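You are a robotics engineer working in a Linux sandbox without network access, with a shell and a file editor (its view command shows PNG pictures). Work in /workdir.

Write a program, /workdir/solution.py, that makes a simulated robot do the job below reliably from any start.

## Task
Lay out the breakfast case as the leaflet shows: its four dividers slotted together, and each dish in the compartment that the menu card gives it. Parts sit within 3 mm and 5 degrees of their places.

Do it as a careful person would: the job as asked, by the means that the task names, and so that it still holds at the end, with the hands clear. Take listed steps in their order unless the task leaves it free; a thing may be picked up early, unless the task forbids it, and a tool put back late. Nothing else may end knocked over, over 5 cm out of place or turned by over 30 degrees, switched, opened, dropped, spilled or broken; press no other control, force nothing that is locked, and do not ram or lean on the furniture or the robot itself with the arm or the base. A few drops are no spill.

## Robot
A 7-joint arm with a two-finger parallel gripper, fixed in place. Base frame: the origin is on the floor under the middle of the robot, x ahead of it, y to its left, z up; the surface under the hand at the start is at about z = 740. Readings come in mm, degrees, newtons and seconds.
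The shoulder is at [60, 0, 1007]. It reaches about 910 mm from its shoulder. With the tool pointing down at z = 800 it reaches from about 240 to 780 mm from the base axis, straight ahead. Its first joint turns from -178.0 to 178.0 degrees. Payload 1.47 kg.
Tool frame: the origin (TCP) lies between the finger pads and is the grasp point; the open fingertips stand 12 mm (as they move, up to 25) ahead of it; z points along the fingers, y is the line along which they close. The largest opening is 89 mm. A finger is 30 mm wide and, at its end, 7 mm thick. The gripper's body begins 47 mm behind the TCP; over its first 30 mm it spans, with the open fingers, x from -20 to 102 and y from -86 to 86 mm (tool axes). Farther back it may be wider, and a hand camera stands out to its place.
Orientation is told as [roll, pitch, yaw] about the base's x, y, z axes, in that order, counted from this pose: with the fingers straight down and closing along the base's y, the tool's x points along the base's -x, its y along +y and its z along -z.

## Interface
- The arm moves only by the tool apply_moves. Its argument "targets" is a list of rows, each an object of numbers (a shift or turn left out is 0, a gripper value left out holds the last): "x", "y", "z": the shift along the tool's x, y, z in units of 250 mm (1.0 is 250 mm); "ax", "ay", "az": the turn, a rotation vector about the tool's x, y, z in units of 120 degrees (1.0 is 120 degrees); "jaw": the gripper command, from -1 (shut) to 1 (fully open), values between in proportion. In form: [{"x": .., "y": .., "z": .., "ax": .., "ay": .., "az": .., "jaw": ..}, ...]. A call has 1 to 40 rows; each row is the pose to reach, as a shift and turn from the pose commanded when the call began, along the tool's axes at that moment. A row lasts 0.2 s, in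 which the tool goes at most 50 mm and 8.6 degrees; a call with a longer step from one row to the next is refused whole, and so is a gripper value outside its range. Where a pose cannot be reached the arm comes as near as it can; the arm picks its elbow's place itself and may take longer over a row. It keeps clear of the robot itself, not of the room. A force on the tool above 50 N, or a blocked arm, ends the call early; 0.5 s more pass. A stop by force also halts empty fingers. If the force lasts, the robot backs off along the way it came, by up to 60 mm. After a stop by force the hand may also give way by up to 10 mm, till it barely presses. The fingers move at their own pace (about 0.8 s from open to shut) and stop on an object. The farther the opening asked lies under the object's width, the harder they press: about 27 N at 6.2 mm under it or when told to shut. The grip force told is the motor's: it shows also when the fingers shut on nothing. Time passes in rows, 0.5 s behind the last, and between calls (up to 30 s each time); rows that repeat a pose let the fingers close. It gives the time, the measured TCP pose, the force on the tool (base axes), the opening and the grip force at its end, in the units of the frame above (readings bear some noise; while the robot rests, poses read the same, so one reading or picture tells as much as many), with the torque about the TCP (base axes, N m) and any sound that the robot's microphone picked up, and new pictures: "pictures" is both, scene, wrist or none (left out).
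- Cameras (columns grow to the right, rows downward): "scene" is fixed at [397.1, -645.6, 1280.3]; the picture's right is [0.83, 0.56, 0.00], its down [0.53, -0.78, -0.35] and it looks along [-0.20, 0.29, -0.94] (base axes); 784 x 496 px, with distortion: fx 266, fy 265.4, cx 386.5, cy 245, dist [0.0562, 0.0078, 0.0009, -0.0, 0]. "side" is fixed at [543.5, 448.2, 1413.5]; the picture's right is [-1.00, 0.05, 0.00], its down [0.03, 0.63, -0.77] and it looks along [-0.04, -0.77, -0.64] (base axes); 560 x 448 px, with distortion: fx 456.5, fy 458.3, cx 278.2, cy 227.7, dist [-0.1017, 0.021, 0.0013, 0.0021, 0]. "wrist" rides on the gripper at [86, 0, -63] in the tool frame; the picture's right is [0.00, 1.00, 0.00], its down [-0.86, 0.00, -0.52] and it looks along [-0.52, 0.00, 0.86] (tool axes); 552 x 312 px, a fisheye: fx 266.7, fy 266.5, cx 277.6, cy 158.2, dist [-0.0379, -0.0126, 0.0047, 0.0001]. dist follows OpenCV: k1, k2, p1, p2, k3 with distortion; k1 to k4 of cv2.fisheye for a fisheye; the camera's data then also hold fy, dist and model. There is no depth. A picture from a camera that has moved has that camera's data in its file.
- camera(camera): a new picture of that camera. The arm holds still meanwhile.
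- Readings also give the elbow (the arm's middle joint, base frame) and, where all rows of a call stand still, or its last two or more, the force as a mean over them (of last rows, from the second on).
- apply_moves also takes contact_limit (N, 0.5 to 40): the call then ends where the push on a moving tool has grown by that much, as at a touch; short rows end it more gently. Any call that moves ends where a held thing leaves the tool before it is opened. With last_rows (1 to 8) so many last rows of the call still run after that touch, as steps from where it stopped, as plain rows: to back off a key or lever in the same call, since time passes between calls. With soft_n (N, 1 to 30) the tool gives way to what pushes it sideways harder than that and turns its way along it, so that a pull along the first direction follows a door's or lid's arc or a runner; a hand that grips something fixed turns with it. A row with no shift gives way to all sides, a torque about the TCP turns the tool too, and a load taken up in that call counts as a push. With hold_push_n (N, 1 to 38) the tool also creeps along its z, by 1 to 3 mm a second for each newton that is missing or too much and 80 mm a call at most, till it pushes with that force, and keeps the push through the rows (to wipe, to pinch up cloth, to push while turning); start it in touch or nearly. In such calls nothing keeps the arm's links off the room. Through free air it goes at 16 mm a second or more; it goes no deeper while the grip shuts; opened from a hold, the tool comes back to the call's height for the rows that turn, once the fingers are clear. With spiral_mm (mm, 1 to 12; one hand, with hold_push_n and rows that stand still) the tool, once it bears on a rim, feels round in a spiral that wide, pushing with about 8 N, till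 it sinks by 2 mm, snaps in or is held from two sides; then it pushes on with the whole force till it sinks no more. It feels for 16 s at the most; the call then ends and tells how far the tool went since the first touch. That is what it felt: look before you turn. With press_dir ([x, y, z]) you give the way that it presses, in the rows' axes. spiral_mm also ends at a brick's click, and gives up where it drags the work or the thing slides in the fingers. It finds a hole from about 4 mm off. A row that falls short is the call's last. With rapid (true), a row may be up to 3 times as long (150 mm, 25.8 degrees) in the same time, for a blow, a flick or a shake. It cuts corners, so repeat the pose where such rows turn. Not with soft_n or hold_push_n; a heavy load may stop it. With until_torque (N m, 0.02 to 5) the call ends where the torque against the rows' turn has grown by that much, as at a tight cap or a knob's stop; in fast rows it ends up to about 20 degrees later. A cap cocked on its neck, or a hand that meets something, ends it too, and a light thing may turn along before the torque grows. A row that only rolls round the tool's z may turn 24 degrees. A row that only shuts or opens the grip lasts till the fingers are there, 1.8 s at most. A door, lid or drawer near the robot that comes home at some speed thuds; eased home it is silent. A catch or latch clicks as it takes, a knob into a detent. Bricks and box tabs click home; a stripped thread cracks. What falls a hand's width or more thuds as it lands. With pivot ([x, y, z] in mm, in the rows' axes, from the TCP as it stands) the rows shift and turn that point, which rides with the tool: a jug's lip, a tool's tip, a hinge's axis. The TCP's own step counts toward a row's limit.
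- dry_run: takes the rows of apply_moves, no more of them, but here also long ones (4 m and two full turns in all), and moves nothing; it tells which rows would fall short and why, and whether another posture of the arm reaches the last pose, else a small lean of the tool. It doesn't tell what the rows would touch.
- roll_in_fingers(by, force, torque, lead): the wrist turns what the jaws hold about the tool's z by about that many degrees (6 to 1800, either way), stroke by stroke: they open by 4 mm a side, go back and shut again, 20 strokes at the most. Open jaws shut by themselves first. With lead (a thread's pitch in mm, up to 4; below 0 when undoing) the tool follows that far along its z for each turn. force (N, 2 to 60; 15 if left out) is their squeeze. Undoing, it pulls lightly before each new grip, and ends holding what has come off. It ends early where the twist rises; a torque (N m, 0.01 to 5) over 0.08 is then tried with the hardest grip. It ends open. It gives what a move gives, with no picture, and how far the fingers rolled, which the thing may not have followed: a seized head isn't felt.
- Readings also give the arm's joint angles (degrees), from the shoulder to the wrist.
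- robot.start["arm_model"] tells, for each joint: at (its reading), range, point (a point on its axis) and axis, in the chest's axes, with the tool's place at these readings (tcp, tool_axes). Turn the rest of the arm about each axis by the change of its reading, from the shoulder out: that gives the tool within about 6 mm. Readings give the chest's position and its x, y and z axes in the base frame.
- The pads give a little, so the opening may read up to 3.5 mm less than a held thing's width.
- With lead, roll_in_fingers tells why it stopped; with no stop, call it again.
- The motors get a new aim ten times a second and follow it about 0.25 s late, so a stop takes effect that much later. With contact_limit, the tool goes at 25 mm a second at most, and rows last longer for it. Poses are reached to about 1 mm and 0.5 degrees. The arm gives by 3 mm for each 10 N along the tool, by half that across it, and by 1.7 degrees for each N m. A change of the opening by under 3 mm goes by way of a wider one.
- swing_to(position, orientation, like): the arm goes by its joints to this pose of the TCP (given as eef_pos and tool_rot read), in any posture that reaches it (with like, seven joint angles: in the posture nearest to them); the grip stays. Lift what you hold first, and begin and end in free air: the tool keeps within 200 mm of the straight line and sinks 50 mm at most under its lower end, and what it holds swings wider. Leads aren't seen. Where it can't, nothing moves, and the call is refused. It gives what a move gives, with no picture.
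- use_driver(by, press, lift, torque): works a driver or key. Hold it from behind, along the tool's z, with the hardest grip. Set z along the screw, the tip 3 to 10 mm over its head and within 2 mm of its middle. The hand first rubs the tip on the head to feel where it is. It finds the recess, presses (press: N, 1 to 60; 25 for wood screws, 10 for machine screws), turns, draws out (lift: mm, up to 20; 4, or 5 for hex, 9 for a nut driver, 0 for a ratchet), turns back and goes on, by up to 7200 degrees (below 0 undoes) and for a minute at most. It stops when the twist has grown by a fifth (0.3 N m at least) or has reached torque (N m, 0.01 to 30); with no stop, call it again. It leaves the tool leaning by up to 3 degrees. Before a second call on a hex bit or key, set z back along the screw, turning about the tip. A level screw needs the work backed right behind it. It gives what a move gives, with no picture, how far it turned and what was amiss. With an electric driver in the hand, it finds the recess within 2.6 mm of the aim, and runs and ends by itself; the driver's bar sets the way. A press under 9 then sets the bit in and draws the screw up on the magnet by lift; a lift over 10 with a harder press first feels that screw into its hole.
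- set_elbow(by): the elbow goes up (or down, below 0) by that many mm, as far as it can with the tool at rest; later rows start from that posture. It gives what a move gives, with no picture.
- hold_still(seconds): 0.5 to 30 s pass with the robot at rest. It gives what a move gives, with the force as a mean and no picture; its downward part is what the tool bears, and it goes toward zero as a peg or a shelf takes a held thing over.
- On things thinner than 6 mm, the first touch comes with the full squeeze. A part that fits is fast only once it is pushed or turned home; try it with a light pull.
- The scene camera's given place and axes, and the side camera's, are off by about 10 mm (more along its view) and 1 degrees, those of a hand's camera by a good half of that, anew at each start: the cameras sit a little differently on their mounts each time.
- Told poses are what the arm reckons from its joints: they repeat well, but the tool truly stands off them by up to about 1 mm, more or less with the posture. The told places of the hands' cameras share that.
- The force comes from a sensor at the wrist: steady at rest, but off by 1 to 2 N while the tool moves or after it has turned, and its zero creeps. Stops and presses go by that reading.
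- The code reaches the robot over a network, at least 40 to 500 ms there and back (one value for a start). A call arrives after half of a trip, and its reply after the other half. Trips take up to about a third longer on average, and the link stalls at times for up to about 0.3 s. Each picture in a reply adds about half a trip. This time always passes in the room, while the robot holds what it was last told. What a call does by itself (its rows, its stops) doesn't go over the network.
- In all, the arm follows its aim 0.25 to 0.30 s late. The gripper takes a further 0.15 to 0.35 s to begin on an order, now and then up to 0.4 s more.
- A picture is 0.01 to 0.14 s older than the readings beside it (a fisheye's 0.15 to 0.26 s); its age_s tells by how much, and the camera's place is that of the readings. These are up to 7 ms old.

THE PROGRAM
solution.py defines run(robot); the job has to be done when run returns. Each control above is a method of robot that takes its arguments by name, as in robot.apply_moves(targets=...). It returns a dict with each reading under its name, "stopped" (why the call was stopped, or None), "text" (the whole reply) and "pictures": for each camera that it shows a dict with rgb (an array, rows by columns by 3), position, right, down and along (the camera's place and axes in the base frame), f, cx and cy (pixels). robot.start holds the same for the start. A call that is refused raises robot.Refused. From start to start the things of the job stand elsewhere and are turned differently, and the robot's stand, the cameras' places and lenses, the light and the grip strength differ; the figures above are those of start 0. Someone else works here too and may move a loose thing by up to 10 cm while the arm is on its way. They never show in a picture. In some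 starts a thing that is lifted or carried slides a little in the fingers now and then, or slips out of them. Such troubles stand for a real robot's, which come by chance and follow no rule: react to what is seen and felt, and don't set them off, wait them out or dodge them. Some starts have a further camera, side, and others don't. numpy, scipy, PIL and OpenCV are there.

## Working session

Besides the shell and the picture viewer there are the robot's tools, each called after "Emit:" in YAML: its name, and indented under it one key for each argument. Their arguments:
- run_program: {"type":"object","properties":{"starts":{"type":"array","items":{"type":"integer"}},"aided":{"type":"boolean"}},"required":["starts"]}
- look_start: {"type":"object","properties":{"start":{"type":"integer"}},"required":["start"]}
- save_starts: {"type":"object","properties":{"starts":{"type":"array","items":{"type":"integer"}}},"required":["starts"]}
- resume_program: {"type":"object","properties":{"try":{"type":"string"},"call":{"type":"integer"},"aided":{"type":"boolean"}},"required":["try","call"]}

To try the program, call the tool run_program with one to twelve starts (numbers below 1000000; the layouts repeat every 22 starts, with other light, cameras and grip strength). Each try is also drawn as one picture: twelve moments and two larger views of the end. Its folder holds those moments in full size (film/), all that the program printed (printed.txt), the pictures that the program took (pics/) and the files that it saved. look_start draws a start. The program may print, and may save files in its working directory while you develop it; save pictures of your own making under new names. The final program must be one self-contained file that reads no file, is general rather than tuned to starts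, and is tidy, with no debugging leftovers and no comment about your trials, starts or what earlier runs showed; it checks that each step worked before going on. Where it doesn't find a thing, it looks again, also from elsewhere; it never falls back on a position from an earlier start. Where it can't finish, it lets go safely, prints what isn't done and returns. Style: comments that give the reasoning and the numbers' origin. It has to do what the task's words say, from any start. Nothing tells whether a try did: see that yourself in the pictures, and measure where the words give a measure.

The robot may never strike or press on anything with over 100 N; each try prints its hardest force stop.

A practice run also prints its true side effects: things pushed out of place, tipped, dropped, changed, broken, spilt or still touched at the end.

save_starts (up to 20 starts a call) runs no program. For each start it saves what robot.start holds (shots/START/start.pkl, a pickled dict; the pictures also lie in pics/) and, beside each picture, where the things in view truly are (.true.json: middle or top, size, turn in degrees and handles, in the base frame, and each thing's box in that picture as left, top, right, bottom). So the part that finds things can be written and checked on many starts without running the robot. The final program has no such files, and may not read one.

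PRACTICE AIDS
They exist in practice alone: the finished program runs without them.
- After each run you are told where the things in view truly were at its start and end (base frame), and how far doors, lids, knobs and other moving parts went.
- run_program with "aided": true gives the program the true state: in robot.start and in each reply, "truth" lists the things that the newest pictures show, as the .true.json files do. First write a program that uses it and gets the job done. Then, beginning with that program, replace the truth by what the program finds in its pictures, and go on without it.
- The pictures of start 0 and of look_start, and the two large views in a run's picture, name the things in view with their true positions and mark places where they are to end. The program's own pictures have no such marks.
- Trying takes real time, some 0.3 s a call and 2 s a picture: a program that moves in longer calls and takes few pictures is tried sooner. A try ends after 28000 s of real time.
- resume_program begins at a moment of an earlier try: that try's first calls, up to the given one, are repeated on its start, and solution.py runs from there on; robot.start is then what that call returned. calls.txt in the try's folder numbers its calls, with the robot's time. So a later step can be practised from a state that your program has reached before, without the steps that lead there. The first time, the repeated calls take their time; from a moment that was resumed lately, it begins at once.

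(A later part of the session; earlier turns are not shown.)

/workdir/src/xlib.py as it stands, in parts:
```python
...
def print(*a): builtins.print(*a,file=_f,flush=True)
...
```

```bash
cd /workdir && for s in 52 58; do echo "=== $s"; cat runs/009_start$s/out.txt | cut -c1-220; done
```

```text
=== 52
swing t 1.3 cmd [ 422.  -311.2 1018.1] err [-0.1 -0.4 -0.1] [ 0.1  0.1 -0. ] F [-0.4, 0.1, -0.9] M [-0.02, -0.06, 0.0] w 88.9 0.0 q [-40, 0, -1, 108, 0, 72, 120] 
swing t 5.0 cmd [ 399.4  339.4 1100. ] err [-0.6  0.4 -0.3] [ 0.1  0.1 -0.2] F [-1.2, 2.0, -5.0] M [-0.01, -0.43, -0.18] w 88.9 0.0 q [19, -22, 22, 126, 13, 47, -9] 
swing t 7.4 cmd [ 532.7   83.4 1100. ] err [-0.4 -0.5  0.1] [0.  0.1 0. ] F [-1.0, 1.4, -4.9] M [-0.14, -0.5, -0.16] w 88.9 0.1 q [-16, -22, 22, 126, 14, 47, -10] 
swing t 9.8 cmd [ 495.  -202.9 1100. ] err [-0.4 -0.6  0.5] [-0.4 -0.2 -0.3] F [-1.0, 0.7, -4.4] M [-0.23, -0.44, -0.07] w 88.9 0.0 q [-50, -22, 22, 126, 13, 48, -10] 
swing t 12.4 cmd [ 300.  -415.7 1100. ] err [-0.   0.1 -0.5] [ 0.   0.  -0.2] F [-0.9, 0.2, -3.5] M [-0.25, -0.26, 0.01] w 88.9 0.1 q [-37, -22, -20, 126, -12, 47, 9] 
swing t 15.1 cmd [ 394.2 -398.3 1050. ] err [ 0.3  0.1 -0.1] [0.2 0.1 0.4] F [0.3, 0.7, -4.3] M [-0.48, -0.34, -0.1] w 88.9 0.0 q [-49, -16, -1, 149, -2, -8, 1] 
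swing t 18.1 cmd [ 562.3 -134.6 1050. ] err [ 0.1  0.4 -0.2] [-0.3  0.1 -0.4] F [-0.3, 1.1, -4.9] M [-0.27, -0.61, -0.17] w 88.9 0.1 q [-38, -16, 33, 140, 74, -2, -62] 
swing t 21.3 cmd [ 548.6  177.9 1050. ] err [ 0.4 -0.3  0.3] [-0.1 -0.1 -0.3] F [-0.6, 2.1, -5.3] M [0.03, -0.68, -0.32] w 88.9 0.1 q [-4, -16, 33, 140, 72, -2, -60] 
swing t 26.7 cmd [506.6  36.  930. ] err [ 0.1 -0.1 -0.1] [ 0.2 -0.1  0.2] F [-0.9, 0.3, -3.0] M [-0.04, -0.16, -0.02] w 88.9 0.0 q [-3, -2, 7, 125, 0, 57, 91] 
case t 28.7 cmd [506.6  36.  860. ] err [-0.9  0.3  0.1] [ 0.1 -0.1  0.1] F [-0.9, 0.6, -3.0] M [-0.11, -0.15, -0.02] w 88.9 0.0 q [-3, 4, 7, 131, -1, 45, 92] 
case t 32.2 cmd [535.   67.6 930. ] err [-0.4 -0.2 -0.4] [-0.3  0.  -0.1] F [-1.1, 0.7, -3.8] M [-0.11, -0.19, -0.03] w 88.9 0.0 q [-3, 4, 12, 119, -1, 57, 6] 
case t 33.9 cmd [535.   67.6 860. ] err [-0.5  0.   0.1] [-0.3  0.  -0.1] F [-1.4, 0.5, -3.8] M [-0.09, -0.24, -0.03] w 88.9 0.1 q [-3, 10, 11, 124, -2, 46, 7] 
case t 37.4 cmd [503.4  96.  930. ] err [0.3 0.2 0.5] [-0.1 -0.2  0. ] F [-0.7, 0.2, -2.8] M [-0.04, -0.13, -0.02] w 88.9 0.1 q [-4, -1, 16, 124, 0, 57, -81] 
case t 39.1 cmd [503.4  96.  860. ] err [-0.2  0.4  0.2] [0.  0.1 0. ] F [-0.6, 0.3, -2.6] M [-0.05, -0.12, -0.02] w 88.9 0.1 q [-4, 6, 16, 129, -2, 45, -79] 
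 t 41.7 cmd [568.4 353.9 860. ] err [0.  0.3 0.1] [ 0.   0.1 -0.1] F [-1.4, 0.7, -2.7] M [-0.11, -0.22, -0.02] w 30.4 0.1 q [19, 36, 20, 86, -14, 60, -52] 
swing t 43.2 cmd [568.4 353.9 860. ] err [ 0.1 -0.1  0. ] [-0.3 -0.2 -0.2] F [-1.1, 0.2, -2.9] M [-0.07, -0.17, -0.03] w 30.4 0.0 q [34, 35, 2, 86, -1, 59, -59] 
racklow t 45.6 cmd [568.9 347.9 810. ] err [-0.1 -0.1  0. ] [-0.1 -0.1 -0.2] F [-1.1, 0.5, -2.5] M [-0.08, -0.19, -0.02] w 24.4 0.0 q [33, 38, 2, 89, -2, 53, -60] 
pregrip t 47.9 cmd [568.9 347.9 784. ] err [-0.   0.2 -0.5] [-0.1 -0.2 -0.2] F [0.2, -0.1, 0.3] M [0.02, 0.02, 0.0] w 24.4 0.1 q [33, 41, 2, 90, -2, 50, -59] 
grip t 50.2 cmd [568.9 347.9 784. ] err [ 0.1  0.3 -0.2] [-0.1 -0.1 -0.2] F [0.2, -0.1, -0.2] M [0.01, 0.03, 0.0] w 5.9 20.3 q [33, 41, 2, 90, -2, 50, -60] 
   REL grip long red divider [-24.3   1.   22.8] [572.0, 324.0, 761.0] -85.0 0 [748.0, 774.0] 5.9 20.3 []
lift t 52.1 cmd [568.9 347.9 850. ] err [-0.   0.1  0. ] [-0.1 -0.1 -0.2] F [0.3, 0.2, -0.6] M [-0.03, 0.05, 0.0] w 5.9 20.6 q [32, 35, 2, 88, -2, 58, -59] 
   REL lift long red divider [-24.1   0.1  23. ] [571.0, 324.0, 827.0] -85.0 0 [814.0, 840.0] 5.9 20.6 []
over t 55.4 cmd [536.7  91.7 850. ] err [-0.7  0.   0.2] [ 0.   0.1 -0.1] F [0.2, -0.2, -0.2] M [0.03, 0.03, 0.0] w 0.0 15.5 q [13, 12, -3, 123, 1, 45, -83] 
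   REL over long red divider [15.6 10.8 76.2] [546.0, 108.0, 774.0] -87.0 8 [748.0, 801.0] 0.0 15.5 []
over t 56.6 cmd [536.7  91.7 815. ] err [-0.8  0.3 35.1] [ 0.   0.1 -0.1] F [0.0, -0.1, -0.2] M [0.01, -0.01, 0.0] w 0.0 15.6 q [13, 12, -3, 123, 1, 45, -83] stopped in row 1: the held thing left the tool; the commanded 
   REL over long red divider [15.3 10.9 76.1] [546.0, 108.0, 774.0] -87.0 8 [748.0, 801.0] 0.0 15.6 ['stopped in row 1: the held thing left the tool; the commanded pose is now the measured one']
 t 58.9 cmd [535.9  92.  850.1] err [0.2 0.  0.1] [0. 0. 0.] F [0.0, 0.0, -0.1] M [0.0, 0.0, 0.0] w 24.0 0.0 q [13, 12, -3, 123, 1, 45, -83] 
after t 60.0 cmd [536.7  91.7 860. ] err [0.3 0.  0.7] [0.1 0.  0. ] F [0.2, -0.1, -0.4] M [0.01, 0.02, 0.0] w 24.0 0.0 q [13, 11, -3, 122, 1, 47, -83] 
   REL after long red divider [15.7  9.7 86.7] [546.0, 108.0, 774.0] -87.0 8 [748.0, 801.0] 24.0 0.0 []
 t 62.5 cmd [620.4 357.9 860. ] err [ 0.5 -0.1 -0.4] [ 0.   0.1 -0.3] F [0.3, 0.0, 0.5] M [0.01, 0.02, 0.0] w 29.9 0.0 q [30, 45, 4, 69, -3, 66, -60] 
swing t 63.6 cmd [620.4 357.9 860. ] err [ 0.  -0.1  0.2] [ 0.1  0.3 -0.2] F [0.5, 0.0, -0.1] M [0.0, 0.06, 0.0] w 29.9 0.1 q [31, 45, 2, 69, -1, 65, -62] 
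racklow t 66.0 cmd [620.9 351.9 810. ] err [-0.2  0.3 -0.1] [-0.1  0.1 -0.2] F [0.0, -0.2, 0.2] M [0.04, -0.01, 0.0] w 24.0 0.1 q [31, 48, 2, 73, -2, 60, -62] 
pregrip t 68.3 cmd [620.9 351.9 784. ] err [-0.3  0.3  0. ] [-0.2  0.  -0.2] F [-0.1, -0.1, -0.2] M [0.01, -0.02, 0.0] w 24.0 0.1 q [31, 50, 2, 73, -2, 57, -62] 
grip t 70.6 cmd [620.9 351.9 784. ] err [-0.4  0.3 -0.1] [-0.1  0.1 -0.2] F [0.0, 0.2, -0.2] M [-0.02, -0.01, -0.01] w 5.9 20.5 q [31, 50, 2, 74, -2, 57, -62] 
   REL grip long red divider [-24.4   0.5  22.9] [623.0, 328.0, 761.0] -85.0 0 [748.0, 774.0] 5.9 20.5 []
lift t 72.5 cmd [620.9 351.9 850. ] err [-0.2 -0.3 -0.6] [-0.2  0.  -0.2] F [0.1, 0.1, -0.9] M [-0.03, 0.03, -0.01] w 5.9 20.2 q [30, 45, 2, 71, -2, 64, -62] 
   REL lift long red divider [-23.7   0.4  22.4] [623.0, 328.0, 827.0] -85.0 0 [814.0, 840.0] 5.9 20.2 []
over t 76.2 cmd [470.8  88.2 850. ] err [ 0.1  0.2 -0.5] [-0.2 -0.1 -0.1] F [-0.1, 0.2, -0.4] M [-0.03, -0.01, 0.0] w 5.9 20.3 q [14, 1, -2, 137, 0, 42, -81] 
   REL over long red divider [-24.4  -0.1  22.5] [472.0, 64.0, 827.0] -87.0 0 [813.0, 840.0] 5.9 20.3 []
over t 77.9 cmd [470.8  88.2 815. ] err [-0.1 -0.1  0. ] [-0.2 -0.1 -0.1] F [-0.1, 0.3, -0.4] M [-0.04, -0.01, 0.0] w 5.9 20.7 q [14, 6, -2, 138, 0, 36, -81] 
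   REL over long red divider [-24.1   0.2  23. ] [472.0, 64.0, 792.0] -87.0 0 [779.0, 805.0] 5.9 20.7 []
insert t 81.1 cmd [470.8  88.2 776. ] err [ 0.5  0.1 26.5] [-0.2  0.2  0. ] F [-0.4, -0.1, 0.1] M [0.03, 0.0, 0.0] w 5.9 20.1 q [14, 8, -2, 139, 1, 34, -82] stopped in row 11: the force on the tool changed by as much as 
   REL ins long red divider [-24.4   0.5  23.4] [473.0, 64.0, 779.0] -87.0 0 [766.0, 793.0] 5.9 20.1 []
 t 83.0 cmd [470.8  88.2 802.5] err [0.4 0.2 0. ] [ 0.1 -0.2  0.1] F [0.0, 0.0, 0.1] M [0.0, 0.0, 0.0] w 24.0 0.1 q [14, 7, -2, 139, 0, 34, -81] 
after t 84.3 cmd [470.8  88.2 860. ] err [-0.6  0.2  0.2] [ 0.1 -0.1  0. ] F [-0.2, 0.1, 0.5] M [-0.01, -0.03, 0.0] w 24.0 0.1 q [14, 0, -2, 137, 0, 44, -81] 
   REL after long red divider [-24.3   0.3  99.2] [472.0, 64.0, 761.0] -87.0 0 [748.0, 774.0] 24.0 0.1 []
 t 89.8 cmd [676.6 302.1 860. ] err [ 0.6 -0.3  0.5] [-0.2  0.  -0.3] F [-0.1, -0.1, 0.0] M [0.01, -0.03, 0.01] w 29.9 0.0 q [35, 52, -17, 58, 14, 71, 105] 
swing t 91.2 cmd [676.6 302.1 860. ] err [ 0.1 -0.   0. ] [ 0.   0.2 -0.1] F [-0.6, 0.2, 0.5] M [-0.02, -0.1, 0.0] w 29.9 0.1 q [27, 52, -1, 58, 0, 71, 111] 
racklow t 93.6 cmd [675. 320. 810.] err [-0.2  0.7  0.1] [ 0.  -0.1 -0.1] F [0.2, 0.0, -0.1] M [0.0, 0.02, 0.0] w 24.0 0.0 q [28, 56, -1, 58, 1, 66, 112] 
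pregrip t 95.9 cmd [675. 320. 784.] err [-0.5  0.4  0.3] [ 0.   0.  -0.1] F [-0.4, 0.2, 0.1] M [-0.01, -0.06, 0.0] w 24.0 0.0 q [28, 58, -1, 59, 1, 63, 112] 
grip t 98.2 cmd [675. 320. 784.] err [-0.5  0.5  0.6] [ 0.  -0.1 -0.1] F [-0.4, 0.0, 0.0] M [0.0, -0.06, 0.0] w 5.9 20.6 q [28, 58, -1, 59, 1, 63, 112] 
   REL grip short black divider [-11.5  -0.5  23.6] [674.0, 332.0, 761.0] -85.0 1 [748.0, 774.0] 5.9 20.6 []
lift t 100.1 cmd [675. 320. 850.] err [-0.   0.1  0. ] [ 0.   0.  -0.1] F [-0.2, -0.2, -0.2] M [0.03, -0.03, -0.01] w 5.9 20.2 q [28, 54, -1, 55, 1, 71, 112] 
   REL lift short black divider [-11.9  -0.   23. ] [674.0, 332.0, 827.0] -85.0 1 [813.0, 840.0] 5.9 20.2 []
over t 103.4 cmd [515.1 102.6 850. ] err [-0.3  0.1  0. ] [ 0.1  0.  -0.3] F [-0.6, 0.3, -1.5] M [-0.04, -0.1, -0.01] w 5.9 20.6 q [3, 9, 10, 127, -2, 44, 12] 
   REL over short black divider [-10.8   0.1  24. ] [504.0, 102.0, 826.0] 3.0 1 [813.0, 840.0] 5.9 20.6 []
over t 105.1 cmd [515.1 102.6 815. ] err [3.6 0.1 6. ] [0.1 1.1 0.1] F [-0.3, -0.6, 8.1] M [-0.04, -0.4, -0.04] w 5.9 20.2 q [4, 12, 9, 129, -4, 38, 12] 
   REL over short black divider [-11.2   0.1  23.8] [508.0, 102.0, 797.0] 3.0 4 [777.0, 817.0] 5.9 20.2 []
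insert t 107.1 cmd [515.1 102.6 776. ] err [ 6.4  0.6 44.3] [0.  1.9 0. ] F [0.8, -0.4, 2.2] M [0.05, -0.07, -0.01] w 5.9 20.4 q [4, 12, 9, 129, -4, 37, 12] stopped in row 5: the force on the tool changed by as much as w
   REL ins short black divider [-11.3  -0.3  22.9] [511.0, 103.0, 797.0] 3.0 3 [779.0, 816.0] 5.9 20.4 []
 t 109.2 cmd [515.1 102.6 820.3] err [ 6.3  0.4 -0.8] [0.  1.9 0. ] F [-0.1, -0.1, 0.0] M [0.02, -0.02, 0.0] w 24.0 0.1 q [4, 12, 9, 129, -4, 37, 12] 
after t 110.3 cmd [515.1 102.6 860. ] err [ 4.1 -0.3 -1.3] [0.  1.8 0. ] F [0.7, -0.1, -0.1] M [0.02, 0.11, 0.0] w 24.0 0.1 q [3, 8, 10, 128, -2, 43, 11] 
   REL after short black divider [-6.8  1.1 81.5] [515.0, 101.0, 777.0] 2.0 5 [757.0, 797.0] 24.0 0.1 []
 t 114.0 cmd [ 610. -103.  870.] err [4.2 0.1 2.1] [-1.5 -0.3 -0.1] F [0.7, 0.0, 1.3] M [0.0, 0.12, 0.01] w 88.4 0.1 q [-2, 23, -10, 104, 5, 52, 87] 
swing t 115.2 cmd [ 610. -103.  870.] err [ 0.1 -0.2  0.3] [ 0.  -0.1  0.1] F [0.7, -0.5, 1.3] M [0.09, 0.12, 0.01] w 88.4 0.2 q [-10, 23, -1, 104, 1, 54, 89] 
dishlow t 117.1 cmd [ 610. -103.  825.] err [0.  0.1 0.1] [ 0.1 -0.2  0.1] F [0.8, -0.6, 1.8] M [0.1, 0.11, 0.01] w 70.4 0.0 q [-9, 27, -1, 106, 1, 48, 89] 
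 t 118.4 cmd [ 610. -103.  825.] err [-0.2  0.1  0. ] [ 0.  -0.2  0.1] F [0.6, -0.5, 1.6] M [0.07, 0.1, 0.02] w 70.4 0.0 q [-9, 27, -1, 106, 1, 48, 89] 
dpregrip t 120.7 cmd [ 610. -103.  792.] err [0.1 0.  0.1] [ 0.1 -0.2  0.1] F [-0.1, 0.2, 0.1] M [-0.03, -0.01, 0.01] w 70.4 0.0 q [-9, 30, -2, 106, 1, 44, 89] 
dgrip t 123.3 cmd [ 610. -103.  792.] err [ 0.2 -0.2  0.5] [ 0.  -0.2  0.1] F [-0.6, 0.2, 2.6] M [-0.01, 0.0, 0.0] w 51.7 20.8 q [-9, 30, -1, 106, 1, 44, 89] 
   REL grip green [ 0.7 -0.9 30.5] [611.0, -104.0, 762.0] 23.0 0 [740.0, 785.0] 51.7 20.8 []
lift t 125.2 cmd [ 610. -103.  860.] err [-0.2  0.   0.2] [ 0.1 -0.2  0.1] F [0.2, 0.5, -1.0] M [-0.07, 0.03, -0.01] w 51.7 20.0 q [-9, 24, -2, 104, 1, 52, 89] 
   REL lift green [ 0.1 -0.2 30.2] [610.0, -103.0, 830.0] 23.0 0 [808.0, 853.0] 51.7 20.0 []
dover t 127.3 cmd [574.7  -2.4 860. ] err [-0.2 -0.4 -0.2] [ 0.  -0.1  0.1] F [0.0, 0.1, -1.2] M [-0.02, 0.0, 0.0] w 51.7 20.5 q [-3, 16, 2, 116, -1, 49, 87] 
   REL over green [ 0.3 -0.5 29.8] [575.0, -3.0, 830.0] 36.0 0 [807.0, 852.0] 51.7 20.5 []
dover t 129.0 cmd [574.7  -2.4 830. ] err [-0.3 -0.3  0. ] [0. 0. 0.] F [-0.1, 0.4, -1.5] M [-0.05, -0.02, 0.0] w 51.7 20.4 q [-2, 19, 2, 117, -1, 44, 87] 
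   REL over green [ 0.3 -0.6 30. ] [575.0, -3.0, 800.0] 36.0 0 [777.0, 823.0] 51.7 20.4 []
dinsert t 131.9 cmd [574.7  -2.4 790. ] err [ 0.7 -0.2 18. ] [ 0.  -0.1  0. ] F [0.1, -0.3, 0.3] M [0.0, 0.01, 0.01] w 51.7 20.5 q [-2, 21, 2, 118, -1, 41, 87] stopped in row 10: the force on the tool changed by as much 
   REL ins green [ 0.5 -0.6 30. ] [576.0, -3.0, 778.0] 36.0 0 [755.0, 800.0] 51.7 20.5 []
 t 133.8 cmd [574.7  -2.4 808. ] err [0.  0.4 0.1] [ 0.  -0.1  0. ] F [-0.2, -0.1, -0.2] M [0.01, -0.02, 0.0] w 60.5 0.0 q [-2, 21, 2, 118, -1, 41, 87] 
dafter t 135.1 cmd [574.7  -2.4 870. ] err [-0.8  0.4 -0.9] [ 0.  -0.1  0. ] F [-0.1, 0.0, -0.3] M [0.01, -0.01, -0.01] w 60.5 0.1 q [-2, 15, 2, 115, -1, 50, 87] 
   REL after green [ 4.3 -1.9 95.1] [576.0, -6.0, 774.0] 35.0 11 [745.0, 803.0] 60.5 0.1 []
 t 136.8 cmd [685.   4. 870.] err [0.  0.6 0.4] [ 0.2 -0.1  0.1] F [0.0, 0.0, 0.6] M [-0.01, -0.03, 0.0] w 88.4 0.0 q [0, 36, 1, 83, -1, 61, 90] 
swing t 137.9 cmd [685.   4. 870.] err [-0.3  0.3 -0.1] [ 0.1 -0.1  0.1] F [-0.1, 0.0, 0.1] M [0.0, -0.01, 0.0] w 88.4 0.1 q [0, 35, 1, 84, -1, 61, 90] 
dishlow t 140.3 cmd [685.   4. 825.] err [0.2 0.1 0.3] [ 0.1 -0.1  0.1] F [-0.1, 0.0, 0.2] M [0.0, -0.01, 0.0] w 70.4 0.1 q [0, 39, 1, 86, 0, 56, 90] 
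 t 141.6 cmd [685.   4. 825.] err [0.2 0.1 0.3] [ 0.1 -0.1  0.1] F [-0.1, 0.0, 0.2] M [0.0, -0.01, -0.01] w 70.4 0.0 q [0, 39, 1, 86, 0, 56, 90] 
dpregrip t 143.9 cmd [685.   4. 792.] err [ 0.2  0.  -0.2] [ 0.2 -0.1  0.1] F [0.1, 0.1, -0.6] M [-0.01, 0.02, 0.0] w 70.4 0.2 q [0, 42, 1, 87, 0, 52, 90] 
dgrip t 146.7 cmd [685.   4. 792.] err [ 0.4 -0.2  0.4] [ 0.1 -0.1  0.1] F [0.1, 0.0, -0.1] M [0.0, 0.02, 0.01] w 51.7 20.8 q [0, 42, 1, 87, 0, 52, 90] 
   REL grip orange [-0.1 -0.7 29.4] [686.0, 4.0, 763.0] 38.0 0 [740.0, 785.0] 51.7 20.8 []
lift t 148.6 cmd [685.   4. 860.] err [-0.2  0.2 -1. ] [ 0.2 -0.1  0.1] F [0.1, -0.1, -1.5] M [0.02, 0.03, 0.0] w 51.7 21.0 q [0, 36, 0, 84, 0, 60, 90] 
   REL lift orange [-0.7 -0.3 30. ] [685.0, 5.0, 829.0] 38.0 0 [807.0, 852.0] 51.7 21.0 []
dover t 150.9 cmd [570.9  69.5 860. ] err [-0.4  0.4 -0.1] [ 0.2  0.2 -0.2] F [0.1, -0.1, -1.2] M [0.01, 0.01, -0.01] w 51.3 20.6 q [6, 16, 2, 115, -1, 49, 96] 
   REL over orange [-0.2 -0.6 29.9] [571.0, 70.0, 830.0] 44.0 0 [807.0, 852.0] 51.3 20.6 []
dover t 152.6 cmd [570.9  69.5 830. ] err [-0.5  0.1 -0.4] [-0.1 -0.1 -0.2] F [0.3, 0.1, -1.2] M [0.0, 0.04, 0.0] w 51.3 20.5 q [6, 19, 2, 117, -1, 44, 95] 
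   REL over orange [-0.3 -0.6 29.6] [571.0, 70.0, 800.0] 44.0 0 [777.0, 822.0] 51.3 20.5 []
dinsert t 154.7 cmd [570.9  69.5 790. ] err [ 0.2 -0.1 27.7] [-0.1 -0.1 -0.2] F [-0.2, -0.4, 0.1] M [0.03, -0.03, 0.0] w 51.3 20.4 q [6, 20, 2, 117, -1, 42, 95] stopped in row 6: the force on the tool changed by as much 
   REL ins orange [-0.5 -0.9 30.7] [572.0, 70.0, 787.0] 44.0 0 [765.0, 810.0] 51.3 20.4 []
 t 156.6 cmd [570.9  69.5 817.7] err [0.2 0.  0. ] [-0.1 -0.1 -0.2] F [-0.1, -0.3, -0.1] M [0.05, -0.02, 0.01] w 60.1 0.0 q [6, 20, 2, 117, -1, 42, 95] 
dafter t 157.9 cmd [570.9  69.5 870. ] err [-0.5  0.1 -0.4] [-0.1 -0.1 -0.2] F [-0.1, -0.1, -0.1] M [0.02, -0.01, 0.0] w 60.1 0.0 q [6, 15, 2, 115, 0, 50, 95] 
   REL after orange [  2.3 -10.4  86.6] [581.0, 68.0, 783.0] 51.0 30 [745.0, 820.0] 60.1 0.0 []
 t 160.4 cmd [ 490. -162.  870.] err [-0.7  0.3 -0.1] [-0.1  0.   0. ] F [0.1, -0.2, 0.1] M [0.04, 0.02, 0.01] w 88.0 0.1 q [-9, 5, -12, 128, 2, 47, 89] 
swing t 161.7 cmd [ 490. -162.  870.] err [-0.3  0.8  0. ] [-0.1  0.1  0.1] F [-0.1, -0.4, 0.0] M [0.06, -0.01, 0.01] w 88.0 0.1 q [-18, 5, -2, 128, 0, 47, 90] 
dishlow t 164.1 cmd [ 490. -162.  825.] err [-0.1  0.3 -0.3] [-0.1  0.1  0. ] F [-0.2, -0.2, 0.7] M [0.03, -0.03, 0.01] w 70.0 0.1 q [-18, 10, -2, 130, 0, 40, 90] 
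 t 165.4 cmd [ 490. -162.  825.] err [-0.1  0.3 -0.3] [-0.1  0.1  0. ] F [0.0, -0.2, 0.6] M [0.02, -0.01, 0.01] w 70.0 0.1 q [-18, 10, -2, 130, 0, 40, 90] 
dpregrip t 167.7 cmd [ 490. -162.  792.] err [-0.2  0.3  0.3] [0.  0.1 0. ] F [-0.1, 0.0, 0.1] M [0.01, 0.0, 0.0] w 70.0 0.1 q [-18, 15, -2, 131, 1, 34, 89] 
< truncated lines 106-328 >
...1 []
 t 179.4 cmd [486. -64. 870.] err [0.5 0.1 0.2] [-0.2  0.1 -0.2] F [-0.1, 0.2, 0.0] M [-0.03, -0.01, 0.01] w 87.9 0.3 q [6, 0, -15, 134, 0, 46, 90] 
swing t 180.5 cmd [486. -64. 870.] err [0.4 0.5 0.3] [-0.2  0.1 -0.1] F [-0.2, 0.3, 0.1] M [-0.04, -0.03, 0.0] w 87.9 0.1 q [6, 0, -15, 134, 0, 46, 90] 
dishlow t 181.6 cmd [486. -64. 825.] err [0.  0.4 0.1] [ 0.1  0.1 -0.1] F [-0.2, -0.1, 0.2] M [0.01, -0.03, 0.0] w 70.0 0.0 q [6, 6, -14, 136, 2, 38, 88] 
 t 182.5 cmd [486. -64. 825.] err [-0.2  0.4  0.3] [ 0.   0.1 -0.1] F [-0.1, -0.1, 0.0] M [0.01, -0.01, 0.0] w 70.0 0.0 q [6, 6, -14, 136, 2, 38, 88] 
dpregrip t 184.5 cmd [486. -64. 792.] err [0.4 0.4 0.1] [ 0.1  0.1 -0.1] F [0.0, 0.4, 0.1] M [-0.06, 0.0, 0.0] w 70.0 0.0 q [6, 11, -14, 137, 4, 33, 87] 
dgrip t 186.9 cmd [486. -64. 792.] err [0.5 0.4 0.4] [ 0.   0.1 -0.1] F [0.0, 0.2, 0.2] M [-0.03, -0.01, 0.0] w 51.5 23.7 q [6, 11, -14, 137, 4, 33, 87] 
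   REL grip pink [ 0.4  0.4 30.4] [486.0, -64.0, 762.0] -31.0 0 [740.0, 785.0] 51.5 23.7 []
lift t 189.3 cmd [486. -64. 860.] err [-0.1 -0.6 -0.3] [ 0.   0.1 -0.1] F [0.4, 0.2, -0.7] M [-0.03, 0.06, 0.0] w 51.5 24.3 q [6, 2, -15, 134, 0, 44, 90] 
   REL lift pink [ 0.5  0.8 29.7] [485.0, -65.0, 830.0] -30.0 0 [807.0, 852.0] 51.5 24.3 []
dover t 192.5 cmd [700.  117.7 860. ] err [-0.6 -0.3 -0.5] [-0.3 -0.2  0.1] F [0.1, 0.3, -1.2] M [-0.04, 0.01, 0.01] w 51.5 24.1 q [14, 41, -6, 76, 4, 63, 99] 
   REL over pink [ 0.5 -0.5 29.5] [700.0, 117.0, 830.0] -23.0 0 [807.0, 852.0] 51.5 24.1 []
dover t 193.9 cmd [700.  117.7 830. ] err [-0.1 -0.  -0.3] [0.1 0.  0.1] F [0.3, 0.0, -0.7] M [0.0, 0.03, 0.0] w 51.5 23.9 q [14, 44, -6, 77, 5, 60, 99] 
   REL over pink [ 0.7 -0.2 29.7] [700.0, 117.0, 800.0] -23.0 0 [777.0, 822.0] 51.5 23.9 []
dinsert t 197.0 cmd [700.  117.7 790. ] err [ 0.3  0.1 10.3] [0.  0.  0.2] F [0.3, -0.1, 0.2] M [0.02, -0.04, 0.01] w 51.5 23.7 q [14, 46, -6, 78, 5, 56, 99] stopped in row 13: the force on the tool changed by as much as
   REL ins pink [ 0.8  0.3 29.3] [700.0, 117.0, 771.0] -23.0 0 [748.0, 793.0] 51.5 23.7 []
 t 198.6 cmd [700.  117.7 800.3] err [0.3 0.2 0. ] [0.  0.  0.2] F [-0.2, 0.1, -0.3] M [0.0, -0.03, 0.0] w 59.9 0.2 q [14, 46, -6, 78, 5, 56, 99] 
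dafter t 199.8 cmd [700.  117.7 870. ] err [-0.2 -0.   0.2] [0.  0.  0.1] F [0.0, -0.1, 0.3] M [0.02, 0.0, -0.01] w 59.9 0.0 q [15, 41, -6, 74, 5, 65, 99] 
   REL after pink [  0.7  -0.2 100.2] [700.0, 117.0, 770.0] -23.0 0 [748.0, 793.0] 59.9 0.0 []
 t 203.2 cmd [395. -99. 870.] err [0.5 0.5 0.6] [ 0.   0.1 -0. ] F [-0.4, 0.3, 0.2] M [-0.03, -0.05, -0.01] w 87.9 0.1 q [3, -16, -19, 150, -7, 46, 96] 
swing t 205.5 cmd [395. -99. 870.] err [-0.1 -0.3  0. ] [-0.1  0.  -0. ] F [-0.2, 0.2, 0.1] M [-0.02, -0.02, -0.01] w 87.9 0.0 q [-27, -15, 10, 150, 4, 45, 87] 
dishlow t 207.2 cmd [395. -99. 825.] err [-0.1  0.2  0.2] [-0.1  0.  -0. ] F [-0.3, 0.1, 0.0] M [-0.01, -0.03, -0.01] w 70.0 0.0 q [-27, -8, 11, 152, 3, 36, 88] 
 t 208.0 cmd [395. -99. 825.] err [-0.1  0.1  0.3] [-0.1  0.  -0. ] F [-0.2, -0.2, -0.1] M [0.03, -0.01, 0.0] w 70.0 0.1 q [-27, -8, 11, 152, 3, 36, 88] 
dpregrip t 210.1 cmd [395. -99. 792.] err [-0.2 -0.1 -0.6] [-0.1  0.1 -0. ] F [0.0, 0.3, 0.1] M [-0.04, 0.0, 0.0] w 70.0 0.0 q [-27, -2, 11, 154, 1, 29, 90] 
dgrip t 212.5 cmd [395. -99. 792.] err [-0.4  0.  -0.5] [ 0.   0.1 -0. ] F [0.2, 0.4, 0.1] M [-0.05, 0.03, 0.0] w 51.5 23.8 q [-27, -2, 11, 154, 1, 29, 90] 
   REL grip blue [-0.2 -0.4 29.5] [395.0, -99.0, 762.0] -68.0 0 [740.0, 785.0] 51.5 23.8 []
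lift t 214.1 cmd [395. -99. 860.] err [-0.5  0.4  0.1] [ 0.  0. -0.] F [-0.2, 0.2, -1.0] M [-0.03, -0.03, -0.01] w 51.5 23.8 q [-26, -14, 10, 150, 3, 43, 87] 
   REL lift blue [-0.4  0.6 29.1] [394.0, -98.0, 831.0] -68.0 0 [808.0, 853.0] 51.5 23.8 []
dover t 217.7 cmd [628. 119. 860.] err [ 0.  -0.3  0.1] [0. 0. 0.] F [0.4, 0.2, -0.8] M [-0.03, 0.05, 0.0] w 51.5 23.5 q [-6, 29, 20, 98, -12, 55, 110] 
   REL over blue [-0.3  0.  29.1] [628.0, 119.0, 831.0] -53.0 0 [809.0, 854.0] 51.5 23.5 []
dover t 218.9 cmd [628. 119. 830.] err [-0.4 -0.3 -0.2] [0.1 0.1 0. ] F [0.2, 0.5, -1.0] M [-0.08, 0.01, 0.0] w 51.5 23.7 q [-6, 32, 21, 100, -14, 52, 112] 
   REL over blue [-0.3  0.6 28.8] [627.0, 119.0, 801.0] -53.0 0 [778.0, 823.0] 51.5 23.7 []
dinsert t 222.0 cmd [628. 119. 790.] err [-0.2  0.   9.4] [0.  0.1 0.1] F [0.4, 0.0, -0.2] M [0.01, -0.03, 0.02] w 51.5 24.2 q [-6, 34, 20, 100, -15, 48, 113] stopped in row 13: the force on the tool changed by as much a
   REL ins blue [-1.1 -0.2 28.4] [628.0, 120.0, 771.0] -53.0 0 [748.0, 793.0] 51.5 24.2 []
 t 223.6 cmd [628.  119.  799.4] err [-0.2  0.   0. ] [0.  0.1 0.1] F [0.1, -0.1, 0.2] M [0.01, 0.01, 0.01] w 59.9 0.0 q [-6, 34, 20, 100, -15, 48, 113] 
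dafter t 224.6 cmd [628. 119. 870.] err [-0.6 -0.1  0.6] [0. 0. 0.] F [0.5, -0.1, -0.3] M [0.02, 0.07, -0.01] w 59.9 0.0 q [-6, 28, 21, 98, -12, 57, 110] 
   REL after blue [-1.000e-01 -6.000e-01  1.006e+02] [628.0, 119.0, 770.0] -53.0 0 [748.0, 793.0] 59.9 0.0 []
 t 227.3 cmd [296. -94. 870.] err [-0.7  0.   0.1] [ 0.  -0.1  0. ] F [-0.3, 0.1, 0.4] M [0.0, -0.03, 0.0] w 88.5 0.0 q [-26, -38, 5, 166, 4, 51, 87] 
swing t 229.0 cmd [296. -94. 870.] err [0.4 0.3 0. ] [ 0.   0.2 -0.3] F [0.0, 0.2, 0.3] M [-0.01, 0.01, -0.01] w 88.5 0.1 q [-69, -54, 49, 164, 42, 65, 57] 
dishlow t 230.3 cmd [296. -94. 825.] err [-0.4  0.7  0. ] [0.1 0.2 0.2] F [-0.2, -0.2, 0.5] M [0.04, -0.01, 0.01] w 70.3 0.0 q [-70, -46, 57, 167, 48, 54, 55] 
 t 231.2 cmd [296. -94. 825.] err [-0.3  0.5  0.2] [0.  0.2 0.2] F [-0.1, 0.0, 0.3] M [0.0, 0.0, 0.0] w 70.3 0.0 q [-70, -47, 57, 167, 48, 54, 55] 
dpregrip t 233.5 cmd [296. -94. 792.] err [-0.4 -0.1 -0.2] [0.1 0.2 0.2] F [0.2, 0.3, 0.0] M [-0.05, 0.03, 0.01] w 70.3 0.1 q [-68, -33, 58, 169, 46, 39, 59] 
dgrip t 235.9 cmd [296. -94. 792.] err [-0.5  0.1  0. ] [0.1 0.2 0.2] F [0.1, 0.1, 0.0] M [-0.01, 0.01, 0.0] w 51.5 23.5 q [-68, -33, 58, 169, 46, 40, 59] 
   REL grip yellow [-0.8  0.7 30. ] [295.0, -93.0, 762.0] 162.0 0 [740.0, 785.0] 51.5 23.5 []
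lift t 237.7 cmd [296. -94. 860.] err [-0.5  0.   0.4] [ 0.   0.2 -0.2] F [0.0, 0.0, 0.2] M [0.01, 0.03, -0.01] w 40.0 0.0 q [-64, -48, 45, 165, 38, 59, 61] 
   REL lift yellow [10.2 82.5 90.4] [215.0, -73.0, 770.0] -44.0 94 [742.0, 798.0] 40.0 0.0 []
dover t 238.5 cmd [556.  120.3 860. ] err [-259.1 -213.2    0.3] [  0.    0.2 -20.9] F [-0.1, -0.1, -0.1] M [0.01, -0.02, 0.0] w 0.0 16.9 q [-63, -48, 46, 165, 38, 59, 61] stopped in row 2: the held thing left the tool; 
   REL over yellow [11.6 85.6 95.3] [213.0, -72.0, 765.0] -164.0 87 [736.0, 793.0] 0.0 16.9 ['stopped in row 2: the held thing left the tool; the commanded pose is now the measured one']
dover t 242.1 cmd [556.  120.3 830. ] err [-0.2 -0.2 -0.2] [-0.2  0.   0. ] F [0.3, -0.3, -0.3] M [0.03, 0.04, 0.0] w 0.0 16.2 q [-109, -36, 116, 116, 41, 54, 77] 
   REL over yellow [198.1 339.6  63.6] [213.0, -72.0, 765.0] -164.0 87 [736.0, 793.0] 0.0 16.2 []
 t 244.2 cmd [556.  120.3 830. ] err [-0.2 -0.4 -0.4] [-0.2  0.   0. ] F [0.1, 0.0, -0.2] M [-0.01, 0.0, 0.0] w 59.9 0.0 q [-109, -36, 116, 116, 41, 54, 77] 
dafter t 245.0 cmd [556.  120.3 870. ] err [-0.5  0.3 -0.2] [-0.1  0.   0. ] F [0.4, -0.1, -0.3] M [0.02, 0.05, 0.01] w 59.9 0.1 q [-106, -32, 112, 114, 36, 58, 80] 
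   REL after yellow [198.5 339.3 104.2] [213.0, -72.0, 765.0] -164.0 87 [736.0, 793.0] 59.9 0.1 []
 t 247.4 cmd [ 718. -157.  870.] err [-0.1  1.1 -1.2] [0.1 0.  0.1] F [0.4, 0.1, -0.8] M [0.0, 0.05, 0.0] w 87.9 0.0 q [-166, -60, 125, 60, 46, 79, 71] 
swing t 252.3 cmd [ 718. -157.  870.] err [-0.2  0.1  0.4] [-0.1 -0.1  0.1] F [0.3, 0.4, -0.1] M [-0.04, 0.04, 0.01] w 87.9 0.0 q [-13, 48, 0, 63, 1, 69, 90] 
dishlow t 254.0 cmd [ 718. -157.  825.] err [-0.4  0.3 -0.4] [-0.1 -0.1  0.1] F [0.1, 0.0, -0.2] M [0.0, 0.01, 0.0] w 70.0 0.0 q [-13, 50, -1, 66, 1, 64, 90] 
 t 254.8 cmd [ 718. -157.  825.] err [-0.4  0.3 -0.2] [-0.1 -0.1  0.1] F [0.1, 0.3, -0.2] M [-0.05, 0.0, 0.0] w 70.0 0.0 q [-13, 50, -1, 66, 1, 64, 90] 
dpregrip t 256.8 cmd [ 718. -157.  792.] err [-0.6  0.2 -0.5] [ 0.  -0.1  0.1] F [0.3, -0.2, 0.4] M [0.03, 0.05, 0.0] w 70.0 0.1 q [-13, 52, -1, 68, 1, 60, 89] 
dgrip t 258.7 cmd [ 718. -157.  792.] err [-0.8  0.1  0.2] [ 0.  -0.1  0.1] F [0.3, -0.1, 0.3] M [0.02, 0.03, 0.01] w 51.5 23.6 q [-13, 52, -1, 68, 1, 60, 89] 
   REL grip teal [ 0.2  0.2 29.2] [717.0, -157.0, 763.0] -172.0 0 [740.0, 785.0] 51.5 23.6 []
lift t 260.3 cmd [ 718. -157.  860.] err [-0.2  0.1 -0.4] [ 0.  -0.1  0.1] F [-0.2, -0.1, -1.1] M [0.03, -0.01, -0.01] w 51.5 24.2 q [-13, 48, -1, 64, 1, 68, 89] 
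   REL lift teal [ 0.1 -0.2 29.6] [718.0, -157.0, 830.0] -172.0 0 [807.0, 853.0] 51.5 24.2 []
dover t 262.9 cmd [698.8  51.8 860. ] err [-0.5 -0.5  0. ] [0.2 0.1 0. ] F [0.2, 0.0, -1.0] M [0.0, 0.02, 0.0] w 51.5 23.8 q [3, 39, 2, 79, -2, 62, 96] 
   REL over teal [ 0.3  0.2 30. ] [698.0, 51.0, 830.0] -160.0 0 [808.0, 853.0] 51.5 23.8 []
dover t 264.1 cmd [698.8  51.8 830. ] err [-0.4 -0.3 -0.4] [-0.2  0.   0. ] F [0.2, -0.1, -1.0] M [0.02, 0.04, 0.0] w 51.5 24.1 q [3, 41, 2, 81, -1, 58, 96] 
   REL over teal [-0.5  0.5 29.6] [698.0, 52.0, 800.0] -160.0 0 [777.0, 823.0] 51.5 24.1 []
dinsert t 267.3 cmd [698.8  51.8 790. ] err [ 0.3 -0.1 10.1] [-0.1  0.   0. ] F [-0.1, 0.0, 0.1] M [-0.02, -0.01, 0.0] w 51.5 24.0 q [2, 44, 3, 82, -3, 54, 97] stopped in row 13: the force on the tool changed by as much 
   REL ins teal [-0.3  0.2 29.1] [699.0, 52.0, 771.0] -160.0 0 [748.0, 793.0] 51.5 24.0 []
 t 268.9 cmd [698.8  51.8 800.1] err [ 0.3 -0.1  0.1] [-0.1  0.   0. ] F [-0.4, -0.1, 0.0] M [0.01, -0.06, 0.0] w 60.5 0.0 q [2, 44, 3, 82, -3, 54, 97] 
dafter t 270.0 cmd [698.8  51.8 870. ] err [-0.4 -0.1 -1. ] [-0.1  0.   0. ] F [-0.2, 0.0, -0.4] M [0.01, -0.03, -0.01] w 59.9 0.0 q [2, 39, 3, 78, -2, 63, 97] 
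   REL after teal [-0.3 -0.4 99. ] [699.0, 52.0, 770.0] -160.0 0 [748.0, 793.0] 59.9 0.0 []
 t 273.0 cmd [ 404. -280.  870.] err [-0.2 -0.3  0.4] [ 0.  -0.2  0. ] F [-0.6, 0.2, 0.5] M [-0.03, -0.08, -0.01] w 88.5 0.0 q [-21, 3, -18, 131, 2, 46, 89] 
swing t 274.1 cmd [ 404. -280.  870.] err [0.1 0.5 0.2] [0.  0.  0.1] F [-0.3, 1.0, 0.7] M [-0.11, -0.05, 0.0] w 88.5 0.1 q [-36, 3, -3, 131, 0, 46, 90] 
dishlow t 275.8 cmd [ 404. -280.  825.] err [-0.8 -0.2 -0.1] [0.1 0.  0. ] F [-0.3, 0.4, 0.6] M [-0.04, -0.02, -0.01] w 70.3 0.0 q [-36, 8, -4, 133, 1, 39, 89] 
 t 276.6 cmd [ 404. -280.  825.] err [-0.8 -0.2  0. ] [0. 0. 0.] F [-0.3, 0.4, 0.6] M [-0.05, -0.02, -0.01] w 70.3 0.1 q [-36, 8, -4, 133, 1, 39, 89] 
dpregrip t 278.6 cmd [ 404. -280.  792.] err [ 0.   0.  -0.2] [0.1 0.  0. ] F [-0.5, -0.1, 0.0] M [0.01, -0.09, 0.0] w 70.3 0.1 q [-35, 12, -4, 134, 1, 34, 89] 
dgrip t 281.0 cmd [ 404. -280.  792.] err [-0.1  0.1 -0.3] [0.1 0.  0. ] F [-0.4, -0.1, -0.1] M [0.01, -0.06, 0.0] w 51.2 23.7 q [-35, 12, -4, 134, 1, 34, 89] 
   REL grip white [ 0.  -0.2 28.7] [404.0, -280.0, 763.0] -173.0 0 [740.0, 785.0] 51.2 23.7 []
lift t 282.6 cmd [ 404. -280.  860.] err [-0.7  0.4 -0.2] [0.1 0.  0. ] F [0.0, -0.1, -1.1] M [0.02, 0.01, 0.01] w 51.2 24.3 q [-35, 4, -4, 132, 0, 45, 90] 
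   REL lift white [ 0.5 -0.1 29.8] [403.0, -280.0, 830.0] -173.0 0 [808.0, 853.0] 51.2 24.3 []
dover t 286.9 cmd [626.8  53.  860. ] err [-0.3  0.3 -0.4] [0. 0. 0.] F [0.1, -0.6, -1.3] M [0.06, -0.02, 0.01] w 51.2 23.2 q [-10, 26, 17, 102, -10, 54, 102] 
   REL over white [ 0.3 -0.5 29.6] [627.0, 53.0, 830.0] -135.0 0 [808.0, 853.0] 51.2 23.2 []
dover t 288.1 cmd [626.8  53.  830. ] err [-0.  -0.  -0.5] [0. 0. 0.] F [0.0, -0.5, -1.5] M [0.06, -0.03, 0.01] w 51.2 23.7 q [-9, 29, 16, 103, -10, 50, 103] 
   REL over white [-0.  -0.2 29.5] [627.0, 53.0, 800.0] -135.0 0 [778.0, 823.0] 51.2 23.7 []
dinsert t 291.2 cmd [626.8  53.  790. ] err [-0.   0.2  9.6] [0. 0. 0.] F [-0.2, 0.3, 0.2] M [-0.02, -0.02, 0.0] w 51.2 24.0 q [-8, 32, 15, 104, -11, 46, 104] stopped in row 13: the force on the tool changed by as much a
   REL ins white [ 0.2 -0.2 28.6] [627.0, 53.0, 771.0] -135.0 0 [748.0, 793.0] 51.2 24.0 []
 t 292.9 cmd [626.8  53.  799.6] err [-0.1  0.2  0. ] [0. 0. 0.] F [-0.1, 0.1, -0.3] M [-0.01, -0.02, 0.0] w 59.9 0.1 q [-8, 32, 15, 104, -11, 46, 104] 
dafter t 293.9 cmd [626.8  53.  870. ] err [-0.7 -0.  -0.1] [0. 0. 0.] F [-0.1, 0.1, -0.6] M [-0.01, -0.01, 0.0] w 59.9 0.0 q [-9, 25, 16, 101, -8, 55, 102] 
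   REL after white [-0.  -0.9 99.9] [627.0, 53.0, 770.0] -135.0 0 [748.0, 793.0] 59.9 0.0 []
 t 295.3 cmd [636. -92. 870.] err [-0.5  0.9 -0.1] [-0.1  0.   0.1] F [-0.1, 0.1, -0.3] M [0.01, -0.01, 0.0] w 87.9 0.0 q [-18, 27, 10, 97, -6, 56, 94] 
swing t 296.4 cmd [636. -92. 870.] err [ 0.1 -0.4  0.2] [-0.1  0.1 -0. ] F [-0.3, 0.0, 0.0] M [0.0, -0.03, 0.0] w 87.9 0.1 q [-9, 27, 0, 97, 0, 56, 90] 
dishlow t 297.5 cmd [636. -92. 825.] err [0.1 0.  0.5] [-0.2  0.1  0.1] F [0.5, 0.1, 0.4] M [-0.01, 0.08, -0.01] w 70.0 0.1 q [-9, 31, 0, 99, 0, 50, 90] 
 t 298.3 cmd [636. -92. 825.] err [-0.6 -0.1  0. ] [-0.1  0.1  0.1] F [0.0, 0.2, 0.3] M [-0.03, 0.01, 0.0] w 70.0 0.1 q [-9, 31, 0, 100, 0, 50, 90] 
dpregrip t 300.3 cmd [636. -92. 792.] err [-0.3  0.  -0.6] [-0.1  0.1  0.1] F [0.1, 0.1, -0.2] M [-0.01, 0.01, 0.0] w 70.0 0.1 q [-9, 34, 0, 100, 0, 46, 90] 
dgrip t 301.9 cmd [636. -92. 792.] err [-0.2 -0.1 -0.4] [-0.1  0.1  0.1] F [0.5, 0.0, 0.0] M [-0.02, 0.07, 0.0] w 51.2 23.4 q [-9, 34, 0, 100, 0, 46, 90] 
   REL grip brown [-0.2 -0.1 28.6] [636.0, -92.0, 763.0] -76.0 0 [740.0, 785.0] 51.2 23.4 []
lift t 303.6 cmd [636. -92. 860.] err [-0.5 -0.2 -0.3] [0.  0.1 0.1] F [0.1, -0.1, -1.4] M [0.02, 0.01, 0.0] w 51.2 24.0 q [-8, 28, -1, 98, 0, 54, 90] 
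   REL lift brown [-0.2  0.5 29.7] [635.0, -92.0, 830.0] -76.0 0 [808.0, 853.0] 51.2 24.0 []
dover t 305.8 cmd [554.9  54.3 860. ] err [-0.3  0.3  0.3] [ 0.1 -0.2  0.2] F [-0.2, 0.0, -1.3] M [0.01, -0.05, 0.0] w 51.2 23.8 q [2, 13, 4, 120, -1, 48, 98] 
   REL over brown [ 0.7  0.5 29.3] [554.0, 54.0, 831.0] -68.0 0 [808.0, 854.0] 51.2 23.8 []
dover t 307.0 cmd [554.9  54.3 830. ] err [-0.4 -0.3 -0.2] [ 0.1 -0.2  0.2] F [-0.1, -0.2, -1.6] M [0.03, -0.02, 0.01] w 51.2 23.9 q [2, 16, 4, 121, -1, 43, 98] 
   REL over brown [ 0.1  0.4 29.8] [554.0, 54.0, 800.0] -68.0 0 [778.0, 823.0] 51.2 23.9 []
dinsert t 310.0 cmd [554.9  54.3 790. ] err [-0.4 -0.1  9.9] [ 0.1 -0.2  0.2] F [0.1, 0.2, 0.4] M [-0.02, -0.04, 0.0] w 51.2 23.6 q [3, 20, 4, 122, -2, 39, 98] stopped in row 12: the force on the tool changed by as much 
   REL ins brown [ 0.3  0.4 28.9] [554.0, 54.0, 771.0] -68.0 0 [748.0, 793.0] 51.2 23.6 []
 t 311.6 cmd [554.9  54.3 799.9] err [-0.4 -0.1 -0.1] [ 0.1 -0.2  0.2] F [-0.1, -0.1, 0.4] M [0.01, -0.02, 0.0] w 59.9 0.0 q [3, 20, 4, 122, -2, 39, 98] 
dafter t 312.7 cmd [554.9  54.3 870. ] err [-1.1 -0.4 -0.2] [ 0.  -0.2  0.2] F [-0.1, 0.0, 0.1] M [0.0, 0.0, -0.01] w 59.9 0.1 q [3, 12, 4, 119, -1, 49, 98] 
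   REL after brown [ 0.2 -0.2 99.8] [554.0, 54.0, 770.0] -67.0 0 [748.0, 793.0] 59.9 0.1 []
```

```bash
cd /workdir && cat > an1.py <<'E'
import re,sys,glob,numpy as np
for f in sorted(glob.glob('runs/009*/out.txt')):
    cur=[];print(f)
    def flush():
        if not cur: return
        r=[c for c in cur if c[0]!='after']
        d=max(np.linalg.norm(c[2]-r[0][2]) for c in r); t=max(c[3] for c in r)
        if d>2.3 or t>1: print('   ',cur[0][1],' | '.join('%s %s t%d w%.1f'%(c[0],np.round(c[2]).astype(int).tolist(),c[3],c[4]) for c in r))
    n=0
    for l in open(f):
        m=re.match(r'\s+REL (\w+) (.*?) \[(.*?)\] \[(.*?)\] (\S+) (\S+) \[(.*?)\] (\S+) (\S+)',l)
        if not m: continue
        if m[1]=='grip': flush(); cur=[]; n+=1
        cur.append((m[1],m[2],np.array([float(x) for x in m[3].split()]),float(m[6]),float(m[8])))
        ff=m[9] if m[1]=='grip' else ff
    flush(); print('    n',n,'force',ff)
E
python3 an1.py; tail -5 runs/009_start47/out.txt | cut -c1-300
```

```text
runs/009_start44/out.txt
    n 11 force 28.0
runs/009_start45/out.txt
    long red divider grip [-24, 0, 22] t1 w6.1 | lift [-24, 0, 22] t1 w6.1 | over [-24, 0, 25] t2 w6.1 | over [-24, 0, 26] t2 w6.1 | ins [-24, 0, 25] t0 w6.1
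    brown grip [0, 0, 30] t0 w50.9 | lift [0, 1, 29] t0 w50.9 | over [0, 0, 25] t0 w50.9 | over [0, 0, 26] t0 w50.9 | ins [0, 0, 26] t0 w50.9
    n 13 force 27.3
runs/009_start47/out.txt
    orange grip [0, 0, 29] t0 w51.3 | lift [0, 0, 29] t0 w51.3 | over [0, 0, 25] t0 w50.7 | over [-1, 0, 24] t0 w50.7 | ins [-1, 0, 24] t0 w50.7
    n 7 force 27.9
runs/009_start50/out.txt
    n 12 force 27.6
runs/009_start52/out.txt
    long red divider grip [-24, 1, 23] t0 w5.9 | lift [-24, 0, 23] t0 w5.9 | over [16, 11, 76] t8 w0.0 | over [15, 11, 76] t8 w0.0
    short black divider grip [-12, 0, 24] t1 w5.9 | lift [-12, 0, 23] t1 w5.9 | over [-11, 0, 24] t1 w5.9 | over [-11, 0, 24] t4 w5.9 | ins [-11, 0, 23] t3 w5.9
    n 11 force 20.5
runs/009_start53/out.txt
    n 6 force 27.8
runs/009_start54/out.txt
    purple grip [0, 0, 29] t0 w51.1 | lift [0, 0, 30] t0 w51.1 | over [-1, 0, 27] t1 w51.1 | over [0, 0, 27] t1 w51.1 | ins [0, 0, 26] t1 w51.1
    teal grip [0, 0, 31] t0 w51.4 | lift [0, 25, 99] t0 w0.0 | over [12, 210, 99] t0 w0.0 | over [11, 209, 68] t0 w0.0
    n 12 force 27.6
runs/009_start58/out.txt
    long red divider grip [-23, 0, 23] t1 w5.9 | lift [-24, 0, 23] t1 w5.9 | over [-24, 0, 26] t2 w5.9 | over [-24, -1, 25] t2 w5.9 | ins [-23, 0, 25] t2 w5.9
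    yellow grip [-1, 1, 30] t0 w51.5 | lift [10, 82, 90] t94 w40.0 | over [12, 86, 95] t87 w0.0 | over [198, 340, 64] t87 w0.0
    n 12 force 23.4
runs/009_start59/out.txt
    yellow grip [0, 0, 29] t0 w51.2 | lift [0, 0, 24] t0 w50.7 | over [0, -1, 24] t1 w50.7 | over [0, -1, 24] t1 w50.7 | ins [0, 0, 24] t1 w50.7
    teal grip [0, 0, 30] t0 w51.5 | lift [-1, 0, 25] t0 w50.7 | over [-1, 0, 25] t1 w50.7 | over [-1, 0, 25] t1 w50.7 | ins [0, 0, 25] t1 w50.7
    n 13 force 27.7
runs/009_start62/out.txt
    n 9 force 21.8
runs/009_start63/out.txt
    purple grip [-2, -17, 48] t0 w0.0 | lift [0, -21, 51] t0 w0.0 | over [542, -46, 99] t0 w0.0 | over [541, -48, 69] t0 w0.0
    white grip [-3, -7, 48] t0 w0.0 | lift [-2, -10, 54] t0 w0.0 | over [467, -244, 96] t0 w0.0 | over [467, -244, 66] t0 w0.0
    n 13 force 27.6
runs/009_start65/out.txt
    n 13 force 28.1
           ~~~~~~~~~~~~^^
Refused: it found no way there; nothing moved
```

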